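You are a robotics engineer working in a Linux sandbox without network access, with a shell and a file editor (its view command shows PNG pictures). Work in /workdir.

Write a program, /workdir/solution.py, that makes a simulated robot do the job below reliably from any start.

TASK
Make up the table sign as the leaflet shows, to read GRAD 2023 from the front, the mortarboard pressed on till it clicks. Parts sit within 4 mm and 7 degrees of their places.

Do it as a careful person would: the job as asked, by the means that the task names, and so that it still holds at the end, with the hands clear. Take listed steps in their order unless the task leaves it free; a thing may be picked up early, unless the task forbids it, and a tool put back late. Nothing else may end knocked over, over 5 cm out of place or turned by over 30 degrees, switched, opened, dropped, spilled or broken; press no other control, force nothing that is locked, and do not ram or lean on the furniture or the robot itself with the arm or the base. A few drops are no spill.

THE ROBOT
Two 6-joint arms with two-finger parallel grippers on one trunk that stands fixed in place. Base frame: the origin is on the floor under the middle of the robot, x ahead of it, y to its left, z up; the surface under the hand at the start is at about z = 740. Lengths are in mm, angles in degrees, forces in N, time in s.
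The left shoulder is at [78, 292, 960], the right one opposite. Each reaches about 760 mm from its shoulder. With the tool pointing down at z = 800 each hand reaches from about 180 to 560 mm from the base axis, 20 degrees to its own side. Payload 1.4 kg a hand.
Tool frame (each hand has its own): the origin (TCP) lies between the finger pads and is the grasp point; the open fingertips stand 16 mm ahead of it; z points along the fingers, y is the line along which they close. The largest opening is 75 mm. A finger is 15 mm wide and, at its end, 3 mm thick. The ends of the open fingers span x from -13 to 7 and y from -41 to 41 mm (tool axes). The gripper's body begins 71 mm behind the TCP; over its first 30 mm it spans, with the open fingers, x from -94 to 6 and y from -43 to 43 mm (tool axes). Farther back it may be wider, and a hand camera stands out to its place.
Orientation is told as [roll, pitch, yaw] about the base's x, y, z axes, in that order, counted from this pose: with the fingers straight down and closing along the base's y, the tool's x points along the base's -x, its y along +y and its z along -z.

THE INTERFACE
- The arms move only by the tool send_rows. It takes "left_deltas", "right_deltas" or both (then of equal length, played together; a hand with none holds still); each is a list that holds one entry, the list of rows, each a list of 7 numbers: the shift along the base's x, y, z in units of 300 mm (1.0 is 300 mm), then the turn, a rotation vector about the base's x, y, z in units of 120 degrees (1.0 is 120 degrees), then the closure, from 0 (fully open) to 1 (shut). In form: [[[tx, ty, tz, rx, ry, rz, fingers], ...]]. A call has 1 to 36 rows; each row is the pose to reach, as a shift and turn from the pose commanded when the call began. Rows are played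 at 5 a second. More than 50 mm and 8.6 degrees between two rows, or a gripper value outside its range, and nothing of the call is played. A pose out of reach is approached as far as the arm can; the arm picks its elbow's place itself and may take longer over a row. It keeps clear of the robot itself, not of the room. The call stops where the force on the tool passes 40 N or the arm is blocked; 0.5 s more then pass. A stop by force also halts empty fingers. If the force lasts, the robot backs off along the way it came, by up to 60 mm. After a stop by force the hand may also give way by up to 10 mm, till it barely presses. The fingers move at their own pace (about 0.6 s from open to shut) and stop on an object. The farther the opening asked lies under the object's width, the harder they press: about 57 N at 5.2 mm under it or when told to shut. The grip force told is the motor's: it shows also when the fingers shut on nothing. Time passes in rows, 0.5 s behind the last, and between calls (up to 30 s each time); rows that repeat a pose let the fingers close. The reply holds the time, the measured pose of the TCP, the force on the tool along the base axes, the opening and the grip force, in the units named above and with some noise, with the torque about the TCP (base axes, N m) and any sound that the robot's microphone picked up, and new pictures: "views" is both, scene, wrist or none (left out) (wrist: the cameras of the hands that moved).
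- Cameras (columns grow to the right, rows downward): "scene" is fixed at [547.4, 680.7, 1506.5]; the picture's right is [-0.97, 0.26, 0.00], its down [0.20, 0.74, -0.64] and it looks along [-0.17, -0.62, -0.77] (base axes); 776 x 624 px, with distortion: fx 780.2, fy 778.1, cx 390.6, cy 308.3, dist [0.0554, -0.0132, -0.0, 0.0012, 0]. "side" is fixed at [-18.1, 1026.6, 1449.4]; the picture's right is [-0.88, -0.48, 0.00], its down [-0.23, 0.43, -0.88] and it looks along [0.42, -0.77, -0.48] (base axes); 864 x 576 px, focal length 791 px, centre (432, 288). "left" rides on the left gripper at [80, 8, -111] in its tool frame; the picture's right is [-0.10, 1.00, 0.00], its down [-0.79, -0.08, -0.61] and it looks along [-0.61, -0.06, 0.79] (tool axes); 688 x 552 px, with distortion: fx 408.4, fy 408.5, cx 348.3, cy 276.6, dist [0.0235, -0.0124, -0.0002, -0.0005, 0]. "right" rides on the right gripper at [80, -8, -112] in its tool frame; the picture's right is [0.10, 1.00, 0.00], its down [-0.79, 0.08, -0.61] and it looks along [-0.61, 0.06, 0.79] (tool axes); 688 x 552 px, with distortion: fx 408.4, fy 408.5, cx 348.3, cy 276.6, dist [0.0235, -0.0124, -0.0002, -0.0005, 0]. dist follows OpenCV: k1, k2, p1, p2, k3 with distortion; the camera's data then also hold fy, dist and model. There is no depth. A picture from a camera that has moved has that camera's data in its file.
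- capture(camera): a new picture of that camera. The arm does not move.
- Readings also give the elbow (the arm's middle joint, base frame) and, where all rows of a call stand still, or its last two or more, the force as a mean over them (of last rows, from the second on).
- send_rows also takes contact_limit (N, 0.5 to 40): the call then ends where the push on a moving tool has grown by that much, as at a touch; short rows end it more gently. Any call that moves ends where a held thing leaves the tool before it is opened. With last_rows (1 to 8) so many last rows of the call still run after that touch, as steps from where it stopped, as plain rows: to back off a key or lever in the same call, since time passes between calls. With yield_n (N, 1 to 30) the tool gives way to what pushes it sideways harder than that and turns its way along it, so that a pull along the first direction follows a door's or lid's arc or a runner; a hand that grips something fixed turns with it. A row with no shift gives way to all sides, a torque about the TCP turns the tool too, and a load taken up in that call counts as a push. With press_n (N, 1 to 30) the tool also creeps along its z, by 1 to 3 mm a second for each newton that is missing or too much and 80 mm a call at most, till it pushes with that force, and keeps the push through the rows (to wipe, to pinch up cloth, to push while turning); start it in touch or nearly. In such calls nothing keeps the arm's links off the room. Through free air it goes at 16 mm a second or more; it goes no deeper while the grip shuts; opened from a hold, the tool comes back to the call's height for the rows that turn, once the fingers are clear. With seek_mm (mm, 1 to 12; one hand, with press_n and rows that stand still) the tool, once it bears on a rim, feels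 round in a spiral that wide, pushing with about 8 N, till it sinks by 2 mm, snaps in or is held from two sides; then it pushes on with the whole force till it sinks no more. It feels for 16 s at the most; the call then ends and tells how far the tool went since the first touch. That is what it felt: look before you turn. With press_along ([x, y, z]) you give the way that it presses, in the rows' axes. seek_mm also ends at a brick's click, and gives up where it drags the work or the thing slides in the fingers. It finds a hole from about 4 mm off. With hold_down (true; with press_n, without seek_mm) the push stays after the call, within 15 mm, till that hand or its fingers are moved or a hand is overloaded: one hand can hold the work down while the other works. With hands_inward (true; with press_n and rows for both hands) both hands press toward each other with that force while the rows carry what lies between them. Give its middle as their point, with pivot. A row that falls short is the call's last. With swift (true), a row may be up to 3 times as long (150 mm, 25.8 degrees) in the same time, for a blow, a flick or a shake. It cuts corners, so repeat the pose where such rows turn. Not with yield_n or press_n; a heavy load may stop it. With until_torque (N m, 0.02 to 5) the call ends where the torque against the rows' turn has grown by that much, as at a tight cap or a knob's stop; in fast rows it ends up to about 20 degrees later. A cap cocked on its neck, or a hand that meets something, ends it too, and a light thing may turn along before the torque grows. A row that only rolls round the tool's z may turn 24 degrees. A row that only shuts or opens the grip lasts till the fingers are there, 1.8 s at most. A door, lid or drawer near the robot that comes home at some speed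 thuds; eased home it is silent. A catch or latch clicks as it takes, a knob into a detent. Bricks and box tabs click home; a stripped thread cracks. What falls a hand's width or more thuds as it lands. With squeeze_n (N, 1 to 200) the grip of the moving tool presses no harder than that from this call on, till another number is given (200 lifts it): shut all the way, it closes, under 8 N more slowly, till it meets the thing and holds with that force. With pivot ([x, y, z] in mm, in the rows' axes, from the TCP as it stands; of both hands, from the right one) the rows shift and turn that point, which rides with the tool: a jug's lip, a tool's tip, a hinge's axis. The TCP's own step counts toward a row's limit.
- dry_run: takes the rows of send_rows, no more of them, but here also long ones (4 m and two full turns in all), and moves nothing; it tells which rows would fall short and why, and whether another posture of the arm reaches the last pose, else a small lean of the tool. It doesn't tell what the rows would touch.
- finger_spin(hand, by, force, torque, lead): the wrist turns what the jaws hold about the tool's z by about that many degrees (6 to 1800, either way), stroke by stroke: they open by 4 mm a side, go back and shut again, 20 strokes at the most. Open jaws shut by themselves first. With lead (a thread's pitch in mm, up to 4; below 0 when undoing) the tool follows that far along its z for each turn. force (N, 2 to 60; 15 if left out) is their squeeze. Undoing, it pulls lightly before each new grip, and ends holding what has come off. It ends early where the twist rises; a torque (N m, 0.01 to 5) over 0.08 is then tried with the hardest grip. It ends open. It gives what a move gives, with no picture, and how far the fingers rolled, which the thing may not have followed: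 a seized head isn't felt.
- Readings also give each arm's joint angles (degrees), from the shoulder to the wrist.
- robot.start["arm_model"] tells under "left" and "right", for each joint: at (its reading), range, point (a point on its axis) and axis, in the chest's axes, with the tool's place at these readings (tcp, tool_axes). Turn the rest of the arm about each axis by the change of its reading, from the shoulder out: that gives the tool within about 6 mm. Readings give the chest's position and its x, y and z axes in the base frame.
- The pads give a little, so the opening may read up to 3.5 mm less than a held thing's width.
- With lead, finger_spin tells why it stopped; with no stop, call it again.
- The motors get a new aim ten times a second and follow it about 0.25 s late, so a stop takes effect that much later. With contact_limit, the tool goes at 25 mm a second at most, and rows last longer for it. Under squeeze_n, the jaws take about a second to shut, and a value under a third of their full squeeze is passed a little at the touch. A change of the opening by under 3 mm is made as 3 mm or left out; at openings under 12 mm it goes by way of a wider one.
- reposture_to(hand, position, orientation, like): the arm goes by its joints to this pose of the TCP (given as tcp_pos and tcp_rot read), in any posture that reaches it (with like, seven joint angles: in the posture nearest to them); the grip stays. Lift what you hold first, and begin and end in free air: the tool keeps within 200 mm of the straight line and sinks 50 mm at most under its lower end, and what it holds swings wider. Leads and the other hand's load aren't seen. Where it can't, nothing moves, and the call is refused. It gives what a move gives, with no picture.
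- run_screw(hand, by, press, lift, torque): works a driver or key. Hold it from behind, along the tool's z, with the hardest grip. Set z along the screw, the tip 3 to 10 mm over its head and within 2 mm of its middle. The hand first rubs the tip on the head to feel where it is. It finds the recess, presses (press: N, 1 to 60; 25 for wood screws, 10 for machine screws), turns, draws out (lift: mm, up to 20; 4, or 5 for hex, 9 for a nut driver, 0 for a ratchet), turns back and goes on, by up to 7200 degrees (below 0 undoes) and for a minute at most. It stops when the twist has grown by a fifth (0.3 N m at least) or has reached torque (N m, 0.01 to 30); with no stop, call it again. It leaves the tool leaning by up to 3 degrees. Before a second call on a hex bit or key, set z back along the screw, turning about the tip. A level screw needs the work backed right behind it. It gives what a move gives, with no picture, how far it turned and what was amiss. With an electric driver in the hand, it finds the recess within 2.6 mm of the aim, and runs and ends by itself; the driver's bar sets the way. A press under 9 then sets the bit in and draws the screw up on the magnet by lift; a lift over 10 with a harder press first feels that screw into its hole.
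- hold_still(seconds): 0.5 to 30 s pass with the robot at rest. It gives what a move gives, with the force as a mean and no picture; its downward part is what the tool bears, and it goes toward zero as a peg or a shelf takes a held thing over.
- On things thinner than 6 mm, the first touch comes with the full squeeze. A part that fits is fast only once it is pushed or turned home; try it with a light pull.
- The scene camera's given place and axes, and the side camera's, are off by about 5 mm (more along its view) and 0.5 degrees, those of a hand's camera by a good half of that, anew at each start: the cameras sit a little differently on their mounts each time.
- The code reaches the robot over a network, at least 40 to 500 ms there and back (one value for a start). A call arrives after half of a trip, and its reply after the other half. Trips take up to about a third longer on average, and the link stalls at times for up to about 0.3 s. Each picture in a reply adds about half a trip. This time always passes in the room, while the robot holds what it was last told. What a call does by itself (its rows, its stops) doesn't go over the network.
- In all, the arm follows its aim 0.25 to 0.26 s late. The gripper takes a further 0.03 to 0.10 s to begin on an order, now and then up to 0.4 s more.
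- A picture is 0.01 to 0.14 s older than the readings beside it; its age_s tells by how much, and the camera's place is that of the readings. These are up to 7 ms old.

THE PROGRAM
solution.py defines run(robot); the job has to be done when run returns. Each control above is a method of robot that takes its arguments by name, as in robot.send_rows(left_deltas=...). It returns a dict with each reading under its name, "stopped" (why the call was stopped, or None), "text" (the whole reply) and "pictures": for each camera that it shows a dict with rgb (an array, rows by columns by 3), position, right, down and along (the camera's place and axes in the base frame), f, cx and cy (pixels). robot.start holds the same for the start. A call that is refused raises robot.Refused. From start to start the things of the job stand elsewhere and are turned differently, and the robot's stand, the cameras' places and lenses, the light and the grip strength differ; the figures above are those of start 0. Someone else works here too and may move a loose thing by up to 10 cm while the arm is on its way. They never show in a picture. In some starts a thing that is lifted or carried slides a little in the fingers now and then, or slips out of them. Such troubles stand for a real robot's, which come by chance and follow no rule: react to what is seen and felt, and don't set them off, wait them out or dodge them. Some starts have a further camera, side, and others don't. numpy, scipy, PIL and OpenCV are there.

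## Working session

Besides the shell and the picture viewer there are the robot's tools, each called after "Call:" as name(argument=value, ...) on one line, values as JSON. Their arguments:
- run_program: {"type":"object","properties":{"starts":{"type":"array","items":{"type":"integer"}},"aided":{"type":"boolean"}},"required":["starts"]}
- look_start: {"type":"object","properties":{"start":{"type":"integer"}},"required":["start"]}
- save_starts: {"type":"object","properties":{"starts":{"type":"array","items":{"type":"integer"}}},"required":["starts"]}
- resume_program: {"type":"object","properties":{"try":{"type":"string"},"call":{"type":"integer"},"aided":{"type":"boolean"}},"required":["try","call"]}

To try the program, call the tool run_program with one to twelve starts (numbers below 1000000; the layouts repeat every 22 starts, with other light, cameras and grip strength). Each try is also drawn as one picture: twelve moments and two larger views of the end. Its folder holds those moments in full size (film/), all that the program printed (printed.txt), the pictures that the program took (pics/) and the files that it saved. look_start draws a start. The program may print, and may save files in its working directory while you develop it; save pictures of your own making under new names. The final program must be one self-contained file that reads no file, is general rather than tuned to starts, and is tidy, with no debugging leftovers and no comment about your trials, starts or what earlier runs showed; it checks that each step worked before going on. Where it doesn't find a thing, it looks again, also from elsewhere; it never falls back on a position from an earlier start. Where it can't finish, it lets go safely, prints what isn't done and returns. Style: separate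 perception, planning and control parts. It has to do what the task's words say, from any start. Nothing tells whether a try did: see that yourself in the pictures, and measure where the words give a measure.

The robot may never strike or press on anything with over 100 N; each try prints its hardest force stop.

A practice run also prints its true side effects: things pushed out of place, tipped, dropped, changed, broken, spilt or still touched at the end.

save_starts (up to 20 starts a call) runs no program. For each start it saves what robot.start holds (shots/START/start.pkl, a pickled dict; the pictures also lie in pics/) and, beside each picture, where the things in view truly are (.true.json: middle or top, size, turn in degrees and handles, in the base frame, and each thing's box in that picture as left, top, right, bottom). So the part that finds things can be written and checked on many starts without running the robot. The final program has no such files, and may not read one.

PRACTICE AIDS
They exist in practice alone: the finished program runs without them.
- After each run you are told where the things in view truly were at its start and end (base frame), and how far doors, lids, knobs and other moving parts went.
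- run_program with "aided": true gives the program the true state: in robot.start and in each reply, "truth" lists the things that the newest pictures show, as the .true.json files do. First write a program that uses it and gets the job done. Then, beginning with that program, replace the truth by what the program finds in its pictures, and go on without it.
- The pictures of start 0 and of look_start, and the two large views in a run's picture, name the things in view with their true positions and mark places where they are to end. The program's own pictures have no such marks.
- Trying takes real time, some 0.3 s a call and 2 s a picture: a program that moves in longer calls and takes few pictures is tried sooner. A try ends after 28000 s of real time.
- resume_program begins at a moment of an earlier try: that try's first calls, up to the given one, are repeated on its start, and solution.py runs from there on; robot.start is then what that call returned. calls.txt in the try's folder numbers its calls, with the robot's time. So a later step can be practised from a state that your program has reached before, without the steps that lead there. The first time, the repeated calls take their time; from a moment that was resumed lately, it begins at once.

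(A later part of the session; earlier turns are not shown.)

```bash
cd /workdir; cat src/d_vision.py
```

```text
# ======================================================================================
# Perception: fitting shapes to a picture
# ======================================================================================

# Brightness and yellowness of each paint against the table, in natural logarithms.
TONES = np.array([(0.05, 1.3), (0.5, 0.05), (-0.7, -0.55), (-0.8, 0.05)], np.float32)
SHADE = 0.5
FEWEST_SAMPLES = 25

Fit = collections.namedtuple("Fit", "pose information gradient score")
Outline = collections.namedtuple("Outline", "points tangents outward")


class Picture:
    """A camera's picture. Points that go with it are given in that camera's frame."""

    def __init__(self, camera, data):
        self.camera = camera
        self.rgb = np.asarray(data["rgb"])
        self.height, self.width = self.rgb.shape[:2]
        self.focal = np.array([data["f"], data.get("fy", data["f"])])
        self.centre = np.array([data["cx"], data["cy"]])
        self.lens = np.asarray(data.get("dist", np.zeros(5)), float)
        u, _, vt = np.linalg.svd(np.c_[data["right"], data["down"], data["along"]])
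        self.told = pose(u @ vt, data["position"])
        self.screen = np.zeros((self.height, self.width), np.uint8)

    def gradients(self):
        """The structure tensor of the colours, against the brightness round about."""
        image = cv2.GaussianBlur(self.rgb.astype(np.float32), (0, 0), 0.7)
        dx, dy = (cv2.Scharr(image, -1, *axis, scale=1 / 32) for axis in ((1, 0), (0, 1)))
        mean = np.full((1, 3), 1 / 3, np.float32)
        level = (cv2.GaussianBlur(cv2.transform(image, mean), (0, 0), 4.0) + 30.0) ** 2
        return np.dstack([cv2.transform(part, mean) / level for part in (dx * dx, dx * dy, dy * dy)])

    def tones(self):
        """Brightness and yellowness against the picture's greys, at halving resolutions."""
        image = self.rgb.astype(np.float32) + 12
        bright, yellow = np.log(image.mean(2)), 1.3 * np.log(image[..., 0] / image[..., 2])
        grey = (abs(yellow) < 0.3) & (bright > np.log(75)) & (self.screen == 0)
        levels = [np.dstack([tone - np.median(tone[grey] if grey.any() else tone)
                             for tone in (bright, yellow)])]
        for _ in range(3):
            levels.append(cv2.pyrDown(levels[-1]))
        return levels

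    def project(self, points):
        xy = points[..., :2] / np.maximum(points[..., 2:], 1.0)
        x, y = xy[..., 0], xy[..., 1]
        r2 = np.minimum(x * x + y * y, 2.0)
        k1, k2, p1, p2, k3 = self.lens
        radial = 1 + r2 * (k1 + r2 * (k2 + r2 * k3))
        bent = np.stack([x * radial + 2 * p1 * x * y + p2 * (r2 + 2 * x * x),
                         y * radial + p1 * (r2 + 2 * y * y) + 2 * p2 * x * y], -1)
        return bent * self.focal + self.centre

    def shows(self, points):
        """Which points lie in the picture and aren't screened by the camera's own gripper."""
        pixels = self.project(points)
        size = np.array([self.width, self.height])
        inside = (points[..., 2] > 30) & ((pixels > 3) & (pixels < size - 4)).all(-1)
        cells = np.where(inside[..., None], pixels, 0).astype(int)
        return inside & (self.screen[cells[..., 1], cells[..., 0]] == 0)

    def hide(self, hulls):
        for points in hulls:
            corners = np.round(self.project(points)).astype(np.int32)
            cv2.fillConvexPoly(self.screen, cv2.convexHull(corners), 1)
        self.screen = cv2.dilate(self.screen, np.ones((7, 7), np.uint8))

    def tones_at(self, points, grain):
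        """The tones at a 2-D array of points, smoothed to about that many mm."""
        pixels_per_grain = grain * self.focal[0] / max(np.median(points[..., 2]), 50.0)
        level = int(np.clip(np.log2(pixels_per_grain), 0, 3))
        return sample(self.tones[level], self.project(points) / 2 ** level)


def sample(image, pixels, method=cv2.INTER_LINEAR):
    return cv2.remap(image, pixels.astype(np.float32), None, method,
                     borderMode=cv2.BORDER_REPLICATE)


def hidden(points, bodies, margin):
    """Which points lie behind one of the bodies, given as shapes with their poses."""
    result = np.zeros(len(points), bool)
    for shape, T in bodies:
        back = inverse(T)
        starts = apply(back, points)
        length = np.linalg.norm(points, axis=1)
        rays = (back[:3, 3] - starts) / length[:, None]
        middle = ((shape.centre - starts) * rays).sum(1)
        miss = ((starts + middle[:, None] * rays - shape.centre) ** 2).sum(1)
        half = np.sqrt(np.maximum((shape.radius + 2) ** 2 - miss, 0))
        way, end = np.maximum(middle - half, 1.5), np.minimum(middle + half, length - 25)
        live = np.flatnonzero((way < end) & ~result)
        for count in range(45):
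            if not len(live):
                break
            gap = shape.distance(starts[live] + way[live, None] * rays[live]) - margin
            result[live[gap < 0]] = True
            way[live] += np.maximum(gap, 1.0 + 0.15 * count)
            live = live[(gap >= 0) & (way[live] < end[live])]
    return result


def along_lines(picture, lines, T, spacing):
    """Points spread over lines a few pixels apart, with the line that each lies on."""
    ends = picture.project(apply(T, lines))
    length = np.minimum(np.linalg.norm(ends[:, 1] - ends[:, 0], axis=1), 1200)
    counts = np.round(length / max(spacing, length.sum() / 2500)).astype(int)
    index = np.repeat(np.arange(len(lines)), counts)
    share = (np.arange(len(index)) - (np.cumsum(counts) - counts)[index] + 0.5) / counts[index]
    spans = lines[index, 1] - lines[index, 0]
    return lines[index, 0] + share[:, None] * spans, unit(spans), index


def visible_outline(picture, shape, T, screens):
    """Samples of those edges of a shape that the picture should show."""
    points, tangents, index = along_lines(picture, shape.edges[:, :6].reshape(-1, 2, 3), T, 3.0)
    edges = shape.edges[index]
    first, second, kind, rounding = edges[:, 6:9], edges[:, 9:12], edges[:, 12], edges[:, 13:]
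    view = unit(inverse(T)[:3, 3] - points)
    facing = np.stack([(first * view).sum(1), (second * view).sum(1)]) > 0
    inner, rim = facing.all(0), facing.any(0) & ~facing.all(0)
    keep = np.select([kind == FOLD, kind == SMOOTH], [inner, rim], inner | rim)
    keep &= picture.shows(apply(T, points))
    seen = apply(T, points[keep])
    keep[keep] = ~(hidden(seen, [(shape, T)], -0.3) | hidden(seen, screens, 1.5))

    bisector, outward = unit(first + second), unit(np.cross(tangents, view))
    outward *= np.sign((outward * bisector).sum(1, keepdims=True)) * rim[:, None]
    axis = (first + second) / np.maximum(1 + (first * second).sum(1, keepdims=True), 0.3)
    points = points + rounding * (np.where(rim[:, None], outward, bisector) - axis)
    return Outline(points[keep], tangents[keep], outward[keep])


def project_outline(picture, outline, T):
    """The samples' pixels, their normals, and how far a step of the shape moves them that way."""
    points = apply(T, outline.points)
    pixels = picture.project(points)
    ahead = picture.project(points + 0.5 * outline.tangents @ T[:3, :3].T)
    normals = unit(ahead - pixels)[:, ::-1] * (1, -1)
    slope = np.c_[normals, -(normals * points[:, :2]).sum(1) / points[:, 2]]
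    slope *= picture.focal[0] / points[:, 2:]
    return pixels, normals, np.c_[slope, np.cross(points - T[:3, 3], slope) * RAD]


def edge_strength(picture, pixels, normals, offsets):
    """The picture's gradient across and along each sample, at offsets along its normal."""
    tensor = sample(picture.gradients, pixels[:, None] + offsets[:, None] * normals[:, None],
                    cv2.INTER_CUBIC)
    nx, ny = normals[:, :1], normals[:, 1:]
    across = tensor[..., 0] * nx * nx + 2 * tensor[..., 1] * nx * ny + tensor[..., 2] * ny * ny
    along = tensor[..., 0] + tensor[..., 2] - across
    return np.sqrt(np.maximum(across, 0)), np.sqrt(np.maximum(along, 0))


def nearest_edges(picture, pixels, normals, window):
    """For each sample, the offset of the likeliest edge within a window, and a weight for it."""
    offsets = np.arange(-window - 0.5, window + 0.51, 0.5)
    across, along = edge_strength(picture, pixels, normals, offsets)
    middle = across[:, 1:-1]
    peaks = ((middle > across[:, :-2]) & (middle >= across[:, 2:])
             & (middle > 2.5 * along[:, 1:-1]) & (middle > 0.012))
    merit = peaks * np.sqrt(middle) * np.exp(-0.5 * (offsets[1:-1] / (0.6 * window)) ** 2)
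    best = merit.argmax(1) + 1
    before, peak, after = (across[np.arange(len(best)), best + i] for i in (-1, 0, 1))
    found = merit.max(1) > 0
    fine = 0.25 * (before - after) / np.minimum(before - 2 * peak + after, -1e-9)
    return np.where(found, offsets[best] + fine, 0), found * peak / (peak + 0.03)


def pixel_spread(picture, outline, T, covariance):
    """How many pixels the samples may lie off, as a standard deviation."""
    slopes = project_outline(picture, outline, T)[2]
    return np.sqrt(np.percentile(((slopes @ covariance) * slopes).sum(1), 90))


def rough_fit(picture, outline, T, covariance, random):
    """The pose, among many drawn round T, at which most samples fall on edges."""
    few = Outline(*(part[::len(part) // 150 + 1] for part in outline))
    for _ in range(4):
        spread = pixel_spread(picture, few, T, covariance)
        if spread < 1.0:
            break
        window = int(min(3 * spread + 3, 60))
        pixels, normals, slopes = project_outline(picture, few, T)
        across, along = edge_strength(picture, pixels, normals, np.arange(-window, window + 1.0))
        merit = np.maximum(across - 1.5 * along, 0)
        blur = max(0.7, window / 16)
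        merit = ndimage.gaussian_filter1d(
            ndimage.maximum_filter1d(merit / (merit + 0.03), int(1.5 * blur), axis=1), blur, axis=1)
        merit[:, [0, -1]] = merit.mean()
        mean, scatter = np.zeros(6), covariance
        for _ in range(5):
            steps = mean + random.standard_normal((1200, 6)) @ np.linalg.cholesky(scatter).T
            cells = np.clip(np.round(steps @ slopes.T) + window, 0, 2 * window).astype(int)
            best = steps[np.argsort(-merit[np.arange(len(merit)), cells].sum(1))[:30]]
            mean, scatter = best.mean(0), 1.3 * np.cov(best.T) + 1e-4 * covariance
        T, covariance = nudged(T, best[0]), covariance / 9
    return T


def fine_fit(picture, outline, T, prior, covariance):
    """The least-squares fit of the samples to the picture's edges, near a prior pose."""
    stiffness = np.zeros((7, 7))
    stiffness[:6, :6], stiffness[6, 6] = np.linalg.inv(covariance), 1 / 0.25 ** 2
    noise = 0.25 ** 2 * max(1.0, len(outline.points) / 40)
    for window in (3.0, 2.0, 2.0, 1.5, 1.5):
        pixels, normals, slopes = project_outline(picture, outline, T)
        swell = np.sign((slopes[:, :3] * (outline.outward @ T[:3, :3].T)).sum(1))
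        slopes = np.c_[slopes, swell]
        offsets, weights = nearest_edges(picture, pixels, normals, window)
        weights = weights / (1 + (offsets / (0.35 * window)) ** 2) / noise
        information, gradient = slopes.T @ (slopes * weights[:, None]), slopes.T @ (offsets * weights)
        step = np.linalg.solve(information + stiffness,
                               gradient + stiffness @ np.r_[difference(prior, T), 0])
        T = nudged(T, step[:6])
    score = np.mean((weights > 0) & (abs(offsets - slopes @ step) < 0.8))
    gradient = gradient - information[:, :6] @ step[:6]
    share = information[:6, 6] / (information[6, 6] + stiffness[6, 6])
    return Fit(T, information[:6, :6] - np.outer(share, information[6, :6]),
               gradient[:6] - share * gradient[6], score)


def fit_shape(picture, shape, T, covariance, screens, random):
    """The best fit of a shape near a pose, or None where too little of it is in view."""
    outline = visible_outline(picture, shape, T, screens)
    if len(outline.points) < FEWEST_SAMPLES:
        return None
    start = rough_fit(picture, outline, T, covariance, random)
    if pixel_spread(picture, outline, T, np.diag(difference(start, T) ** 2)) > 2:
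        outline = visible_outline(picture, shape, start, screens)
        if len(outline.points) < FEWEST_SAMPLES:
            return None
    return fine_fit(picture, outline, start, T, covariance)


def fit_fingers(picture, opening, T, covariance, random):
    points, tangents, _ = along_lines(picture, finger_outline(picture.camera, opening), T, 4.0)
    keep = picture.shows(apply(T, points))
    outline = Outline(points[keep], tangents[keep], 0 * points[keep])
    fits = [fine_fit(picture, outline, rough_fit(picture, outline, T, covariance, random), T,
                     covariance) for _ in range(3)]
    return max(fits, key=lambda fit: fit.score)


class Patch:
    """The picture round a point, seen straight on at a fixed scale, to match shapes against."""

    def __init__(self, picture, centre, radius, grain, up, screens):
        along = unit(centre)
        right = unit(np.cross(Y, along))
        self.axes = np.c_[right, np.cross(along, right), along]
        self.centre, self.grain, self.up = centre, grain, up
        self.half = int(radius / grain) + 5
        ticks = np.arange(-self.half, self.half + 1) * grain
        points = centre + np.stack(np.meshgrid(ticks, ticks), -1) @ self.axes[:, :2].T
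        self.shown = picture.shows(points)
        self.shown[self.shown] = ~hidden(points[self.shown], screens, 1.0)
        self.tones = picture.tones_at(points, grain)
        if self.shown.any():
            plain = self.shown & (abs(self.tones) < 0.35).all(-1)
            self.tones[~self.shown] = np.median(self.tones[plain if plain.any() else self.shown], 0)

    def draw(self, shape, turned):
        """The shape as it would look here, and the pixel of its middle."""
        points, normals = shape.surface
        R = self.axes.T @ turned[:3, :3]
        depth = np.linalg.norm(self.centre)
        placed = (points - shape.centre) @ R.T + depth * Z
        front = np.flatnonzero(((normals @ R.T) * placed).sum(1) < 0)
        front = front[np.argsort(-placed[front, 2])]
        cells = np.round(placed[front, :2] * depth / placed[front, 2:] / self.grain).astype(int)
        cells = np.clip(cells, 4 - self.half, self.half - 4)
        middle = 3 - cells.min(0)
        cells += middle
        tones = TONES[shape.paints[front]]
        tones[:, 0] -= SHADE * (1 - np.clip(normals[front] @ turned[:3, :3].T @ self.up, 0, 1))
        drawing = np.zeros((*(cells.max(0)[::-1] + 4), 2), np.float32)
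        drawing[cells[:, 1], cells[:, 0]] = tones
        return cv2.GaussianBlur(drawing, (0, 0), 0.6), middle

    def match(self, shape, turned):
        """How like the shape the patch is at best, and the shape's middle there."""
        drawing, middle = self.draw(shape, turned)
        likeness = cv2.matchTemplate(self.tones, drawing, cv2.TM_CCOEFF_NORMED)
        _, best, _, corner = cv2.minMaxLoc(likeness)
        return best, self.centre + self.axes[:, :2] @ (corner + middle - self.half) * self.grain
```

```bash
cd /workdir; cat src/e_world.py
```

```text
# ======================================================================================
# Perception: where everything is
# ======================================================================================

# Standard deviations of a pose's step: shifts along x, y, z and turns about them.
ON_TABLE = (20, 20, 0.15, 0.1, 0.1, 20)
NUDGED = (2, 2, 0.01, 0.01, 0.01, 2)
ANY_WAY = (5, 5, 5, 6, 6, 6)
WANDER = (0.7, 0.7, 0.7, 0.18, 0.18, 0.18)
FIT_FLOOR = (0.08, 0.08, 0.25, 0.08, 0.08, 0.05)

TABLE_AREA = ((130, -690), (820, 690))
GOOD_FIT, SURE_FIT, GOOD_LIKENESS = 0.55, 0.85, 0.6


def variances(deviations):
    return np.diag(np.square(deviations, dtype=float))


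class Frame:
    """A camera or a thing: a pose that is known against a parent, or against the base."""

    def __init__(self, parent=None, local=None):
        self.parent, self.local = parent, local

    @property
    def pose(self):
        return self.local if self.parent is None else self.parent.pose @ self.local


class Thing(Frame):
    def __init__(self, kind):
        super().__init__()
        self.kind, self.shape = kind, shape_of(kind)
        self.colour = {"plinth": NAVY, "cap": BLACK}.get(kind, GOLD if kind.isalpha() else WHITE)
        self.tumbled = False

    @property
    def known(self):
        return self.local is not None and (self.parent is None or isinstance(self.parent, Arm)
                                           or self.parent.known)

    @property
    def middle(self):
        return apply(self.pose, self.shape.centre)


class Estimator:
    """A Kalman filter over poses and over the arms' errors, six numbers to a block."""

    def __init__(self):
        self.blocks = {}
        self.covariance = np.zeros((0, 0))

    def add(self, owner, name, deviations):
        size = len(self.covariance)
        self.blocks[owner, name] = slice(size, size + 6)
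        self.covariance = np.pad(self.covariance, (0, 6))
        self.loosen(owner, name, variances(deviations))

    def loosen(self, owner, name, covariance, keep=1.0):
        """Keeps that share of what is known of a block, and adds to its uncertainty."""
        block = self.blocks[owner, name]
        self.covariance[block] *= keep
        self.covariance[:, block] *= keep
        self.covariance[block, block] += covariance

    def jacobian(self, frame):
        """How a frame's pose in the base depends on the blocks."""
        J = np.zeros((6, len(self.covariance)))
        if isinstance(frame, Arm):
            joints = tool_jacobian(frame.hand, frame.q)
            J[:, self.blocks[frame, "offsets"]] = joints
            J[:, self.blocks[frame, "flex"]] = joints * gravity_levers(frame.hand, frame.q)
            J[:, self.blocks[frame, "base"]] = lever(frame.read[:3, 3] - frame.base[:3, 3])
            J[:, self.blocks[frame, "wander"]] = np.eye(6)
        elif frame.parent is None:
            J[:, self.blocks[frame, "local"]] = np.eye(6)
        else:
            parent = frame.parent.pose
            J = lever(parent[:3, :3] @ frame.local[:3, 3]) @ self.jacobian(frame.parent)
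            J[:, self.blocks[frame, "local"]] = in_axes(parent)
        return J

    def relative(self, frame, viewer):
        """A frame's pose in the viewer's frame, and how that depends on the blocks."""
        seen, eye = frame.pose, viewer.pose
        J = self.jacobian(frame) - lever(seen[:3, 3] - eye[:3, 3]) @ self.jacobian(viewer)
        return inverse(eye) @ seen, in_axes(eye).T @ J

    def predict(self, frame, viewer):
        T, J = self.relative(frame, viewer)
        return T, J @ self.covariance @ J.T + 1e-6 * np.eye(6)

    @staticmethod
    def _softened(fit):
        soften = np.linalg.inv(np.eye(6) + fit.information @ variances(FIT_FLOOR))
        return soften @ fit.information, soften @ fit.gradient

    def surprise(self, frame, viewer, fit):
        """The squared Mahalanobis distance between a fit and what was expected."""
        T, expected = self.predict(frame, viewer)
        H, gradient = self._softened(fit)
        pull = H @ difference(fit.pose, T) + gradient
        return pull @ np.linalg.solve(H @ expected @ H + H + 1e-4 * np.eye(6), pull)

    def absorb(self, frame, viewer, fit):
        H, gradient = self._softened(fit)
        total = np.zeros(len(self.covariance))
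        for _ in range(2):
            T, J = self.relative(frame, viewer)
            spread = self.covariance @ J.T
            gain = spread @ np.linalg.inv(np.eye(6) + H @ J @ spread)
            step = gain @ (H @ (difference(fit.pose, T) + J @ total) + gradient) - total
            total += step
            for (owner, name), block in self.blocks.items():
                value = getattr(owner, name)
                if value is not None and step[block].any():
                    setattr(owner, name,
                            nudged(value, step[block]) if value.ndim == 2 else value + step[block])
        self.covariance -= gain @ H @ spread.T
        self.covariance = (self.covariance + self.covariance.T) / 2


class World:
    """The arms, cameras and things, kept up to date from readings and pictures."""

    def __init__(self, start):
        self.random = np.random.default_rng(0)
        self.filter = Estimator()
        self.arms = {hand: Arm(hand) for hand in HANDS}
        for arm in self.arms.values():
            arm.take(start)
            self.filter.add(arm, "offsets", (1.0, 0.8, 0.8, 1.8, 1.8, 1.8))
            self.filter.add(arm, "flex", (0.01, 0.1, 0.1, 0.2, 0.25, 0.1))
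            self.filter.add(arm, "base", (5, 5, 4, 0.5, 0.5, 0.5))
            self.filter.add(arm, "wander", WANDER)
        self.plinth = Thing("plinth")
        self.parts = [Thing(kind) for kind, _ in SEATS]
        self.things = [self.plinth] + self.parts
        for thing in self.things:
            self.filter.add(thing, "local", ON_TABLE)
        self.leaflet = Thing("leaflet")
        self.cameras = {}
        for name, data in start["pictures"].items():
            self._add_camera(Picture(name, data))

    def _add_camera(self, picture):
        arm = self.arms.get(picture.camera)
        camera = self.cameras[picture.camera] = Frame(arm, picture.told)
        if arm is None:
            self.filter.add(camera, "local", (7, 7, 7, 0.5, 0.5, 0.5))
            return
        camera.local = inverse(arm.read) @ picture.told
        self.filter.add(camera, "local", (3.5, 2.5, 3.5, 0.25, 0.25, 0.25))
        fit = fit_fingers(picture, arm.opening, *self.filter.predict(arm, camera), self.random)
        if fit.score > GOOD_FIT:
            self.filter.absorb(arm, camera, fit)

    def take(self, reply):
        """Takes in the arms' readings; what was learnt of an arm's small errors fades as it moves."""
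        for arm in self.arms.values():
            before = arm.q
            arm.take(reply)
            keep = np.exp(-abs(arm.q - before).max() / 25 - 0.01)
            arm.wander = arm.wander * keep
            self.filter.loosen(arm, "wander", (1 - keep ** 2) * variances(WANDER), keep)
            part = self.held(arm.hand)
            if part is not None:
                self.filter.loosen(part, "local", 0.01 * self._stir(part))

    def put(self, thing, parent, local, deviations):
        """Gives a thing a new pose; the deviations are in its parent's axes."""
        thing.parent, thing.local = parent, local
        self.filter.loosen(thing, "local", variances(deviations), keep=0.0)

    def lose(self, thing):
        thing.parent = thing.local = None

    def attach(self, part, hand, grasp):
        """A hand has shut on a part, which squares it and centres it between the pads."""
        local = inverse(self.arms[hand].pose) @ part.pose
        local = turn(np.cross(local[:3, :3] @ grasp[:3, 1], Y) / RAD) @ local
        local = shift(y=-(local @ grasp)[1, 3]) @ local
        self.put(part, self.arms[hand], local, (2, 0.4, 2, 0.8, 3, 0.8))

    def held(self, hand):
        return next((part for part in self.parts if part.parent is self.arms[hand]), None)

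    def bodies(self, without=()):
        """The shapes and poses of the things whose place is known."""
        return [(thing.shape, thing.pose) for thing in self.things + [self.leaflet]
                if thing.known and thing not in without]

    # ----- Following things from picture to picture

    def develop(self, camera, data):
        picture = Picture(camera, data)
        if camera in HANDS:
            tool = inverse(self.cameras[camera].local)
            picture.hide([apply(tool, points)
                          for points in gripper_screens(camera, self.arms[camera].opening)])
        return picture

    def _screens(self, picture, without=()):
        """What may hide things from the camera, in its frame."""
        bodies = self.bodies(without) + [body for hand, arm in self.arms.items()
                                         if hand != picture.camera for body in arm.bodies()]
        back = inverse(self.cameras[picture.camera].pose)
        return [(shape, back @ T) for shape, T in bodies]

    def share_in_view(self, picture, thing):
        """How much of the side that a thing turns to the camera is in plain view."""
        T = inverse(self.cameras[picture.camera].pose) @ thing.pose
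        points, normals = (part[::len(part) // 150] for part in thing.shape.surface)
        points = apply(T, points)
        points = points[((normals @ T[:3, :3].T) * points).sum(1) < 0]
        shown = points[picture.shows(points)]
        return np.sum(~hidden(shown, self._screens(picture, [thing]), 1.0)) / max(len(points), 1)

    def observe(self, picture, first=()):
        """Brings the world up to date with a picture, and tells how well each thing in it fits."""
        scores = {}
        for thing in dict.fromkeys([*first, *self.things]):
            share = self.share_in_view(picture, thing) if thing.known else 0
            if share > (0.12 if thing in first or thing is self.plinth else 0.5):
                score = self._refit(picture, thing, persist=thing in first)
                if score:
                    scores[thing] = score
                    if thing.kind == "cap":
                        self._find_tassel(picture, thing)
                elif share > 0.6 and thing.parent is None and self._is_gone(picture, thing):
                    self.lose(thing)
        self.search(picture)
        return scores

    def _is_gone(self, picture, thing):
        back = inverse(self.cameras[picture.camera].pose)
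        middle, shape = apply(back, thing.middle), thing.shape
        patch = Patch(picture, middle, 1.2 * shape.radius, shape.grain, back[:3, 2],
                      self._screens(picture, [thing]))
        likeness, found = patch.match(shape, back @ thing.pose)
        return likeness < GOOD_LIKENESS - 0.1 or np.linalg.norm(found - middle) > 12

    def _find_tassel(self, picture, cap):
        """Turns the square cap by quarters till its cord lies where the picture shows it."""
        T = inverse(self.cameras[picture.camera].pose) @ cap.pose
        cord = lattice((-1.5, -25, BOARD_TOP + 0.5), (1.5, -9, BOARD_TOP + 0.5), 0.75)
        cords = apply(T @ rot_z([0, 90, 180, 270]), cord)
        points = cords.reshape(-1, 3)
        shown = picture.shows(points) & ~hidden(points, self._screens(picture, [cap]), 1.0)
        yellow = picture.tones_at(cords, 0.5)[..., 1] * shown.reshape(4, -1)
        yellow = np.percentile(yellow, 80, axis=1)
        if T[:3, 2] @ T[:3, 3] < 0 and yellow.max() > np.sort(yellow)[-2] + 0.2:
            cap.local = cap.local @ rot_z(90 * yellow.argmax())

    def _stir(self, thing):
        """How a thing may have been nudged or have slid, in its parent's axes."""
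        if thing.parent is self.plinth:
            return variances((0.4, 0.3, 2.5, 1.2, 1.2, 0.8))
        if thing.parent is not None:
            return variances((2.5, 0.2, 2.5, 0.5, 5, 0.5))
        return variances(NUDGED if lies_flat(thing) else ANY_WAY)

    def _refit(self, picture, thing, persist):
        """Fits a thing near its pose, farther off only if need be, and gives the fit's score."""
        camera = self.cameras[picture.camera]
        screens = self._screens(picture, [thing])
        T, covariance = self.filter.predict(thing, camera)
        axes = in_axes(inverse(camera.pose) @ (thing.parent.pose if thing.parent else np.eye(4)))
        stir = self._stir(thing)
        # Seen edge on, a character fits wrong poses nearly as well as its own.
        edge_on = thing.kind in OUTLINES and abs(unit(apply(T, thing.shape.centre)) @ T[:3, 1]) < 0.3
        best = None
        for widen in (0.05,) if edge_on else (0.1, 1, 4, 9) if persist else (0.1, 1):
            loose = covariance + widen * axes @ stir @ axes.T
            fit = fit_shape(picture, thing.shape, T, loose, screens, self.random)
            if fit is None:
                break
            if best is None or fit.score > best.score + 0.07:
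                best = fit
            if best.score > 0.72:
                break
        if best is None or best.score < GOOD_FIT:
            return 0.0
        for _ in range(3):
            if self.filter.surprise(thing, camera, best) < 30:
                break
            if edge_on:
                return 0.0
            self.filter.loosen(thing, "local", stir)
            stir = 4 * stir
        self.filter.absorb(thing, camera, best)
        return best.score

    # ----- Searching for things

    def search(self, picture):
        """Looks all over the table for the things whose place isn't known."""
        for colour in (NAVY, GOLD, WHITE, BLACK):
            group = [thing for thing in self.things if thing.colour == colour]
            for spot in self._spots(picture, colour) if any(t.local is None for t in group) else ():
                wanted = [thing for thing in group if thing.local is None]
                if not wanted or any(shape.distance(apply(inverse(T), spot[None]))[0] < 5
                                     for shape, T in self.bodies()):
                    continue
                kind, fit, flat = self.identify(picture, spot, group, wanted)
                thing = next((thing for thing in wanted if thing.kind == kind), None)
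                if thing is not None:
                    self._enter(picture, thing, fit, flat)

    def confirm(self, picture, thing):
        """Whether a close picture bears out what a thing is and how it lies; if not, it is put right."""
        group = [one for one in self.things if one.colour == thing.colour]
        kind, fit, flat = self.identify(picture, thing.middle, group, [thing], without=[thing])
        if kind == thing.kind:
            distance, angle = apart(self.cameras[picture.camera].pose @ fit.pose, thing.pose)
            if distance < 6 and (angle < 10 or kind == "cap"):
                return True
        self.lose(thing)
        loose = [one for one in group if one.kind == kind and one.parent is None]
        if loose:
            self._enter(picture, min(loose, key=lambda one: one.known), fit, flat)
        return False

    def _enter(self, picture, thing, fit, flat):
        camera = self.cameras[picture.camera]
        T = camera.pose @ fit.pose
        if flat:
            self.put(thing, None, laid_flat(thing.shape, T), ON_TABLE)
        else:
            self.put(thing, None, T, (20, 20, 8, 15, 15, 20))
        self.filter.absorb(thing, camera, fit)
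        if thing.kind == "cap":
            self._find_tassel(picture, thing)

    def _spots(self, picture, colour):
        """Places on the table where the picture shows unexplained patches of a colour."""
        eye = self.cameras[picture.camera].pose
        step = 6
        xs, ys = (np.arange(low, high, step) for low, high in zip(*TABLE_AREA))
        table = np.stack(np.meshgrid(xs, ys, [TABLE_Z + 1], indexing="ij"), -1)[:, :, 0]
        points = apply(inverse(eye), table)
        free = picture.shows(points)
        free[free] = ~hidden(points[free], self._screens(picture), 3.0)
        bright, yellow = np.moveaxis(picture.tones_at(points, 3.0), -1, 0)
        plain = free & (abs(bright) < 0.5) & (abs(yellow) < 0.2)
        bright = bright - (ndimage.gaussian_filter(bright * plain, 10)
                           / (ndimage.gaussian_filter(1.0 * plain, 10) + 0.01))
        likely, width, least, height = {
            NAVY: ((yellow < -0.22) & (bright < -0.3), 7, 0.3, 50),
            GOLD: (yellow > 0.4, 3, 0.2, 12),
            WHITE: ((bright > 0.2) & (abs(yellow) < 0.3), 2.5, 0.1, 15),
            BLACK: ((bright < -0.5) & (abs(yellow) < 0.22), 3, 0.4, 18)}[colour]
        density = ndimage.gaussian_filter(1.0 * (likely & free), width)
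        peaks = (density == ndimage.maximum_filter(density, int(3 * width))) & (density > least)
        spots = table[peaks][np.argsort(-density[peaks])]
        spots += (eye[:3, 3] - spots) * height / (eye[2, 3] - TABLE_Z)
        return spots[:14]

    def identify(self, picture, spot, group, wanted, without=()):
        """Which kind of the group lies at a spot, with its fit and whether it lies flat."""
        camera = self.cameras[picture.camera]
        back = inverse(camera.pose)
        screens = self._screens(picture, without)
        first = group[0].shape
        patch = Patch(picture, apply(back, spot), 1.6 * first.radius, first.grain, back[:3, 2],
                      screens)
        tumbled = {thing.kind for thing in wanted if thing.tumbled}
        matches = []
        for kind in dict.fromkeys(thing.kind for thing in group):
            shape = shape_of(kind)
            for rest in shape.rests if kind in tumbled else shape.rests[:1]:
                turns = rot_z(np.arange(0, 360, 12)) @ rest
                tried = [(*patch.match(shape, back @ turned), turned) for turned in turns]
                tried.sort(key=lambda match: -match[0])
                matches += [(*match, kind) for match in tried[:2]]
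        matches.sort(key=lambda match: -match[0])
        best = (0, None, None, False)
        for likeness, middle, turned, kind in matches[:4]:
            if likeness < max(GOOD_LIKENESS - 0.15, matches[0][0] - 0.12):
                break
            shape = shape_of(kind)
            ray = apply(camera.pose, middle) - camera.pose[:3, 3]
            height = apply(shape.resting(turned), shape.centre)[2]
            middle = camera.pose[:3, 3] + ray * (height - camera.pose[2, 3]) / ray[2]
            for flat in (True, False) if kind in tumbled else (True,):
                fit = self._fit_new(picture, shape, shape.resting(turned, *middle[:2]), flat, screens)
                if fit is None or fit.score < GOOD_FIT:
                    continue
                likeness = patch.match(shape, fit.pose)[0]
                merit = likeness + 0.5 * fit.score - 0.05 * (not flat)
                if likeness > GOOD_LIKENESS and merit > best[0]:
                    best = (merit, kind, fit, flat)
        return best[1:]

    def _fit_new(self, picture, shape, T, flat, screens):
        camera = self.cameras[picture.camera]
        eye = camera.pose
        middle = apply(T, shape.centre)
        J = lever(middle - eye[:3, 3]) @ self.filter.jacobian(camera)
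        # The match has fixed the middle on a ray: what the camera's error leaves open is the
        # depth along that ray and the lean.
        error = J @ self.filter.covariance @ J.T
        ray = unit(middle - eye[:3, 3])
        slide = np.diag([0.0, 0, 0, 1, 1, 0])
        slide[:3, 2] = ray / ray[2]
        reach = 1.5 * shape.grain
        covariance = slide @ error @ slide.T + variances(
            (reach, reach, 0.2, 0.2, 0.2, 5) if flat else (reach, reach, 6, 12, 12, 6))
        axes = in_axes(eye).T @ lever(T[:3, 3] - middle)
        return fit_shape(picture, shape, inverse(eye) @ T, axes @ covariance @ axes.T, screens,
                         self.random)

    def find_leaflet(self, pictures):
        """Places the leaflet where its pale margin stands out best from what lies round it."""
        sides = [((0, -200), (0, 200), (-1, 0)), ((297, -200), (297, 200), (1, 0)),
                 ((10, -210), (287, -210), (0, -1)), ((10, 210), (287, 210), (0, 1))]
        rim = np.vstack([np.linspace(a, b, 12) for a, b, _ in sides])
        outward = np.repeat([normal for _, _, normal in sides], 12, axis=0)

        def contrast(places, gap):
            T = rot_z(places[:, 2]) @ rot_y(30)
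            T[:, :3, 3] = np.c_[places[:, :2], np.full(len(places), TABLE_Z)]
            sheets = [np.c_[np.zeros(len(rim)), (rim + sign * gap * outward)[:, ::-1]]
                      for sign in (-1, 1)]
            total = np.zeros(len(places))
            for picture in pictures:
                back = inverse(self.cameras[picture.camera].pose) @ T
                inner, outer = (apply(back, sheet) for sheet in sheets)
                step = (picture.tones_at(inner, gap) - picture.tones_at(outer, gap)).sum(-1)
                total += (np.clip(step, -0.2, 0.4) * picture.shows(inner) * picture.shows(outer)).sum(1)
            return total

        places = lattice((560, -320, -24), (800, 320, 24), 12)
        for gap in (14, 8, 5):
            merit = contrast(places, gap)
            best = places[np.argsort(-merit)[:12]]
            places = (best[:, None] + lattice((-1, -1, -1), (1, 1, 1), 0.5) * (0.7 * gap, 0.7 * gap,
                                                                               0.4 * gap)).reshape(-1, 3)
        if merit.max() > 6:
            self.leaflet.local = shift(*best[0, :2], TABLE_Z) @ rot_z(best[0, 2])


def nearest_rest(shape, T):
    """The way of resting that a pose is nearest to, and the angle from it."""
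    cosines = [rest[2, :3] @ T[2, :3] for rest in shape.rests]
    return shape.rests[np.argmax(cosines)], np.arccos(min(max(cosines), 1.0)) / RAD


def laid_flat(shape, T):
    """The resting pose on the table that is nearest to a pose."""
    rest, _ = nearest_rest(shape, T)
    spin = T[:3, :3] @ rest[:3, :3].T
    angle = heading((spin[0, 0] + spin[1, 1], spin[1, 0] - spin[0, 1]))
    return shape.resting(rot_z(angle) @ rest, *apply(T, shape.centre)[:2])


def lies_flat(thing):
    distance, angle = apart(thing.pose, laid_flat(thing.shape, thing.pose))
    return distance < 2 and angle < 2
```

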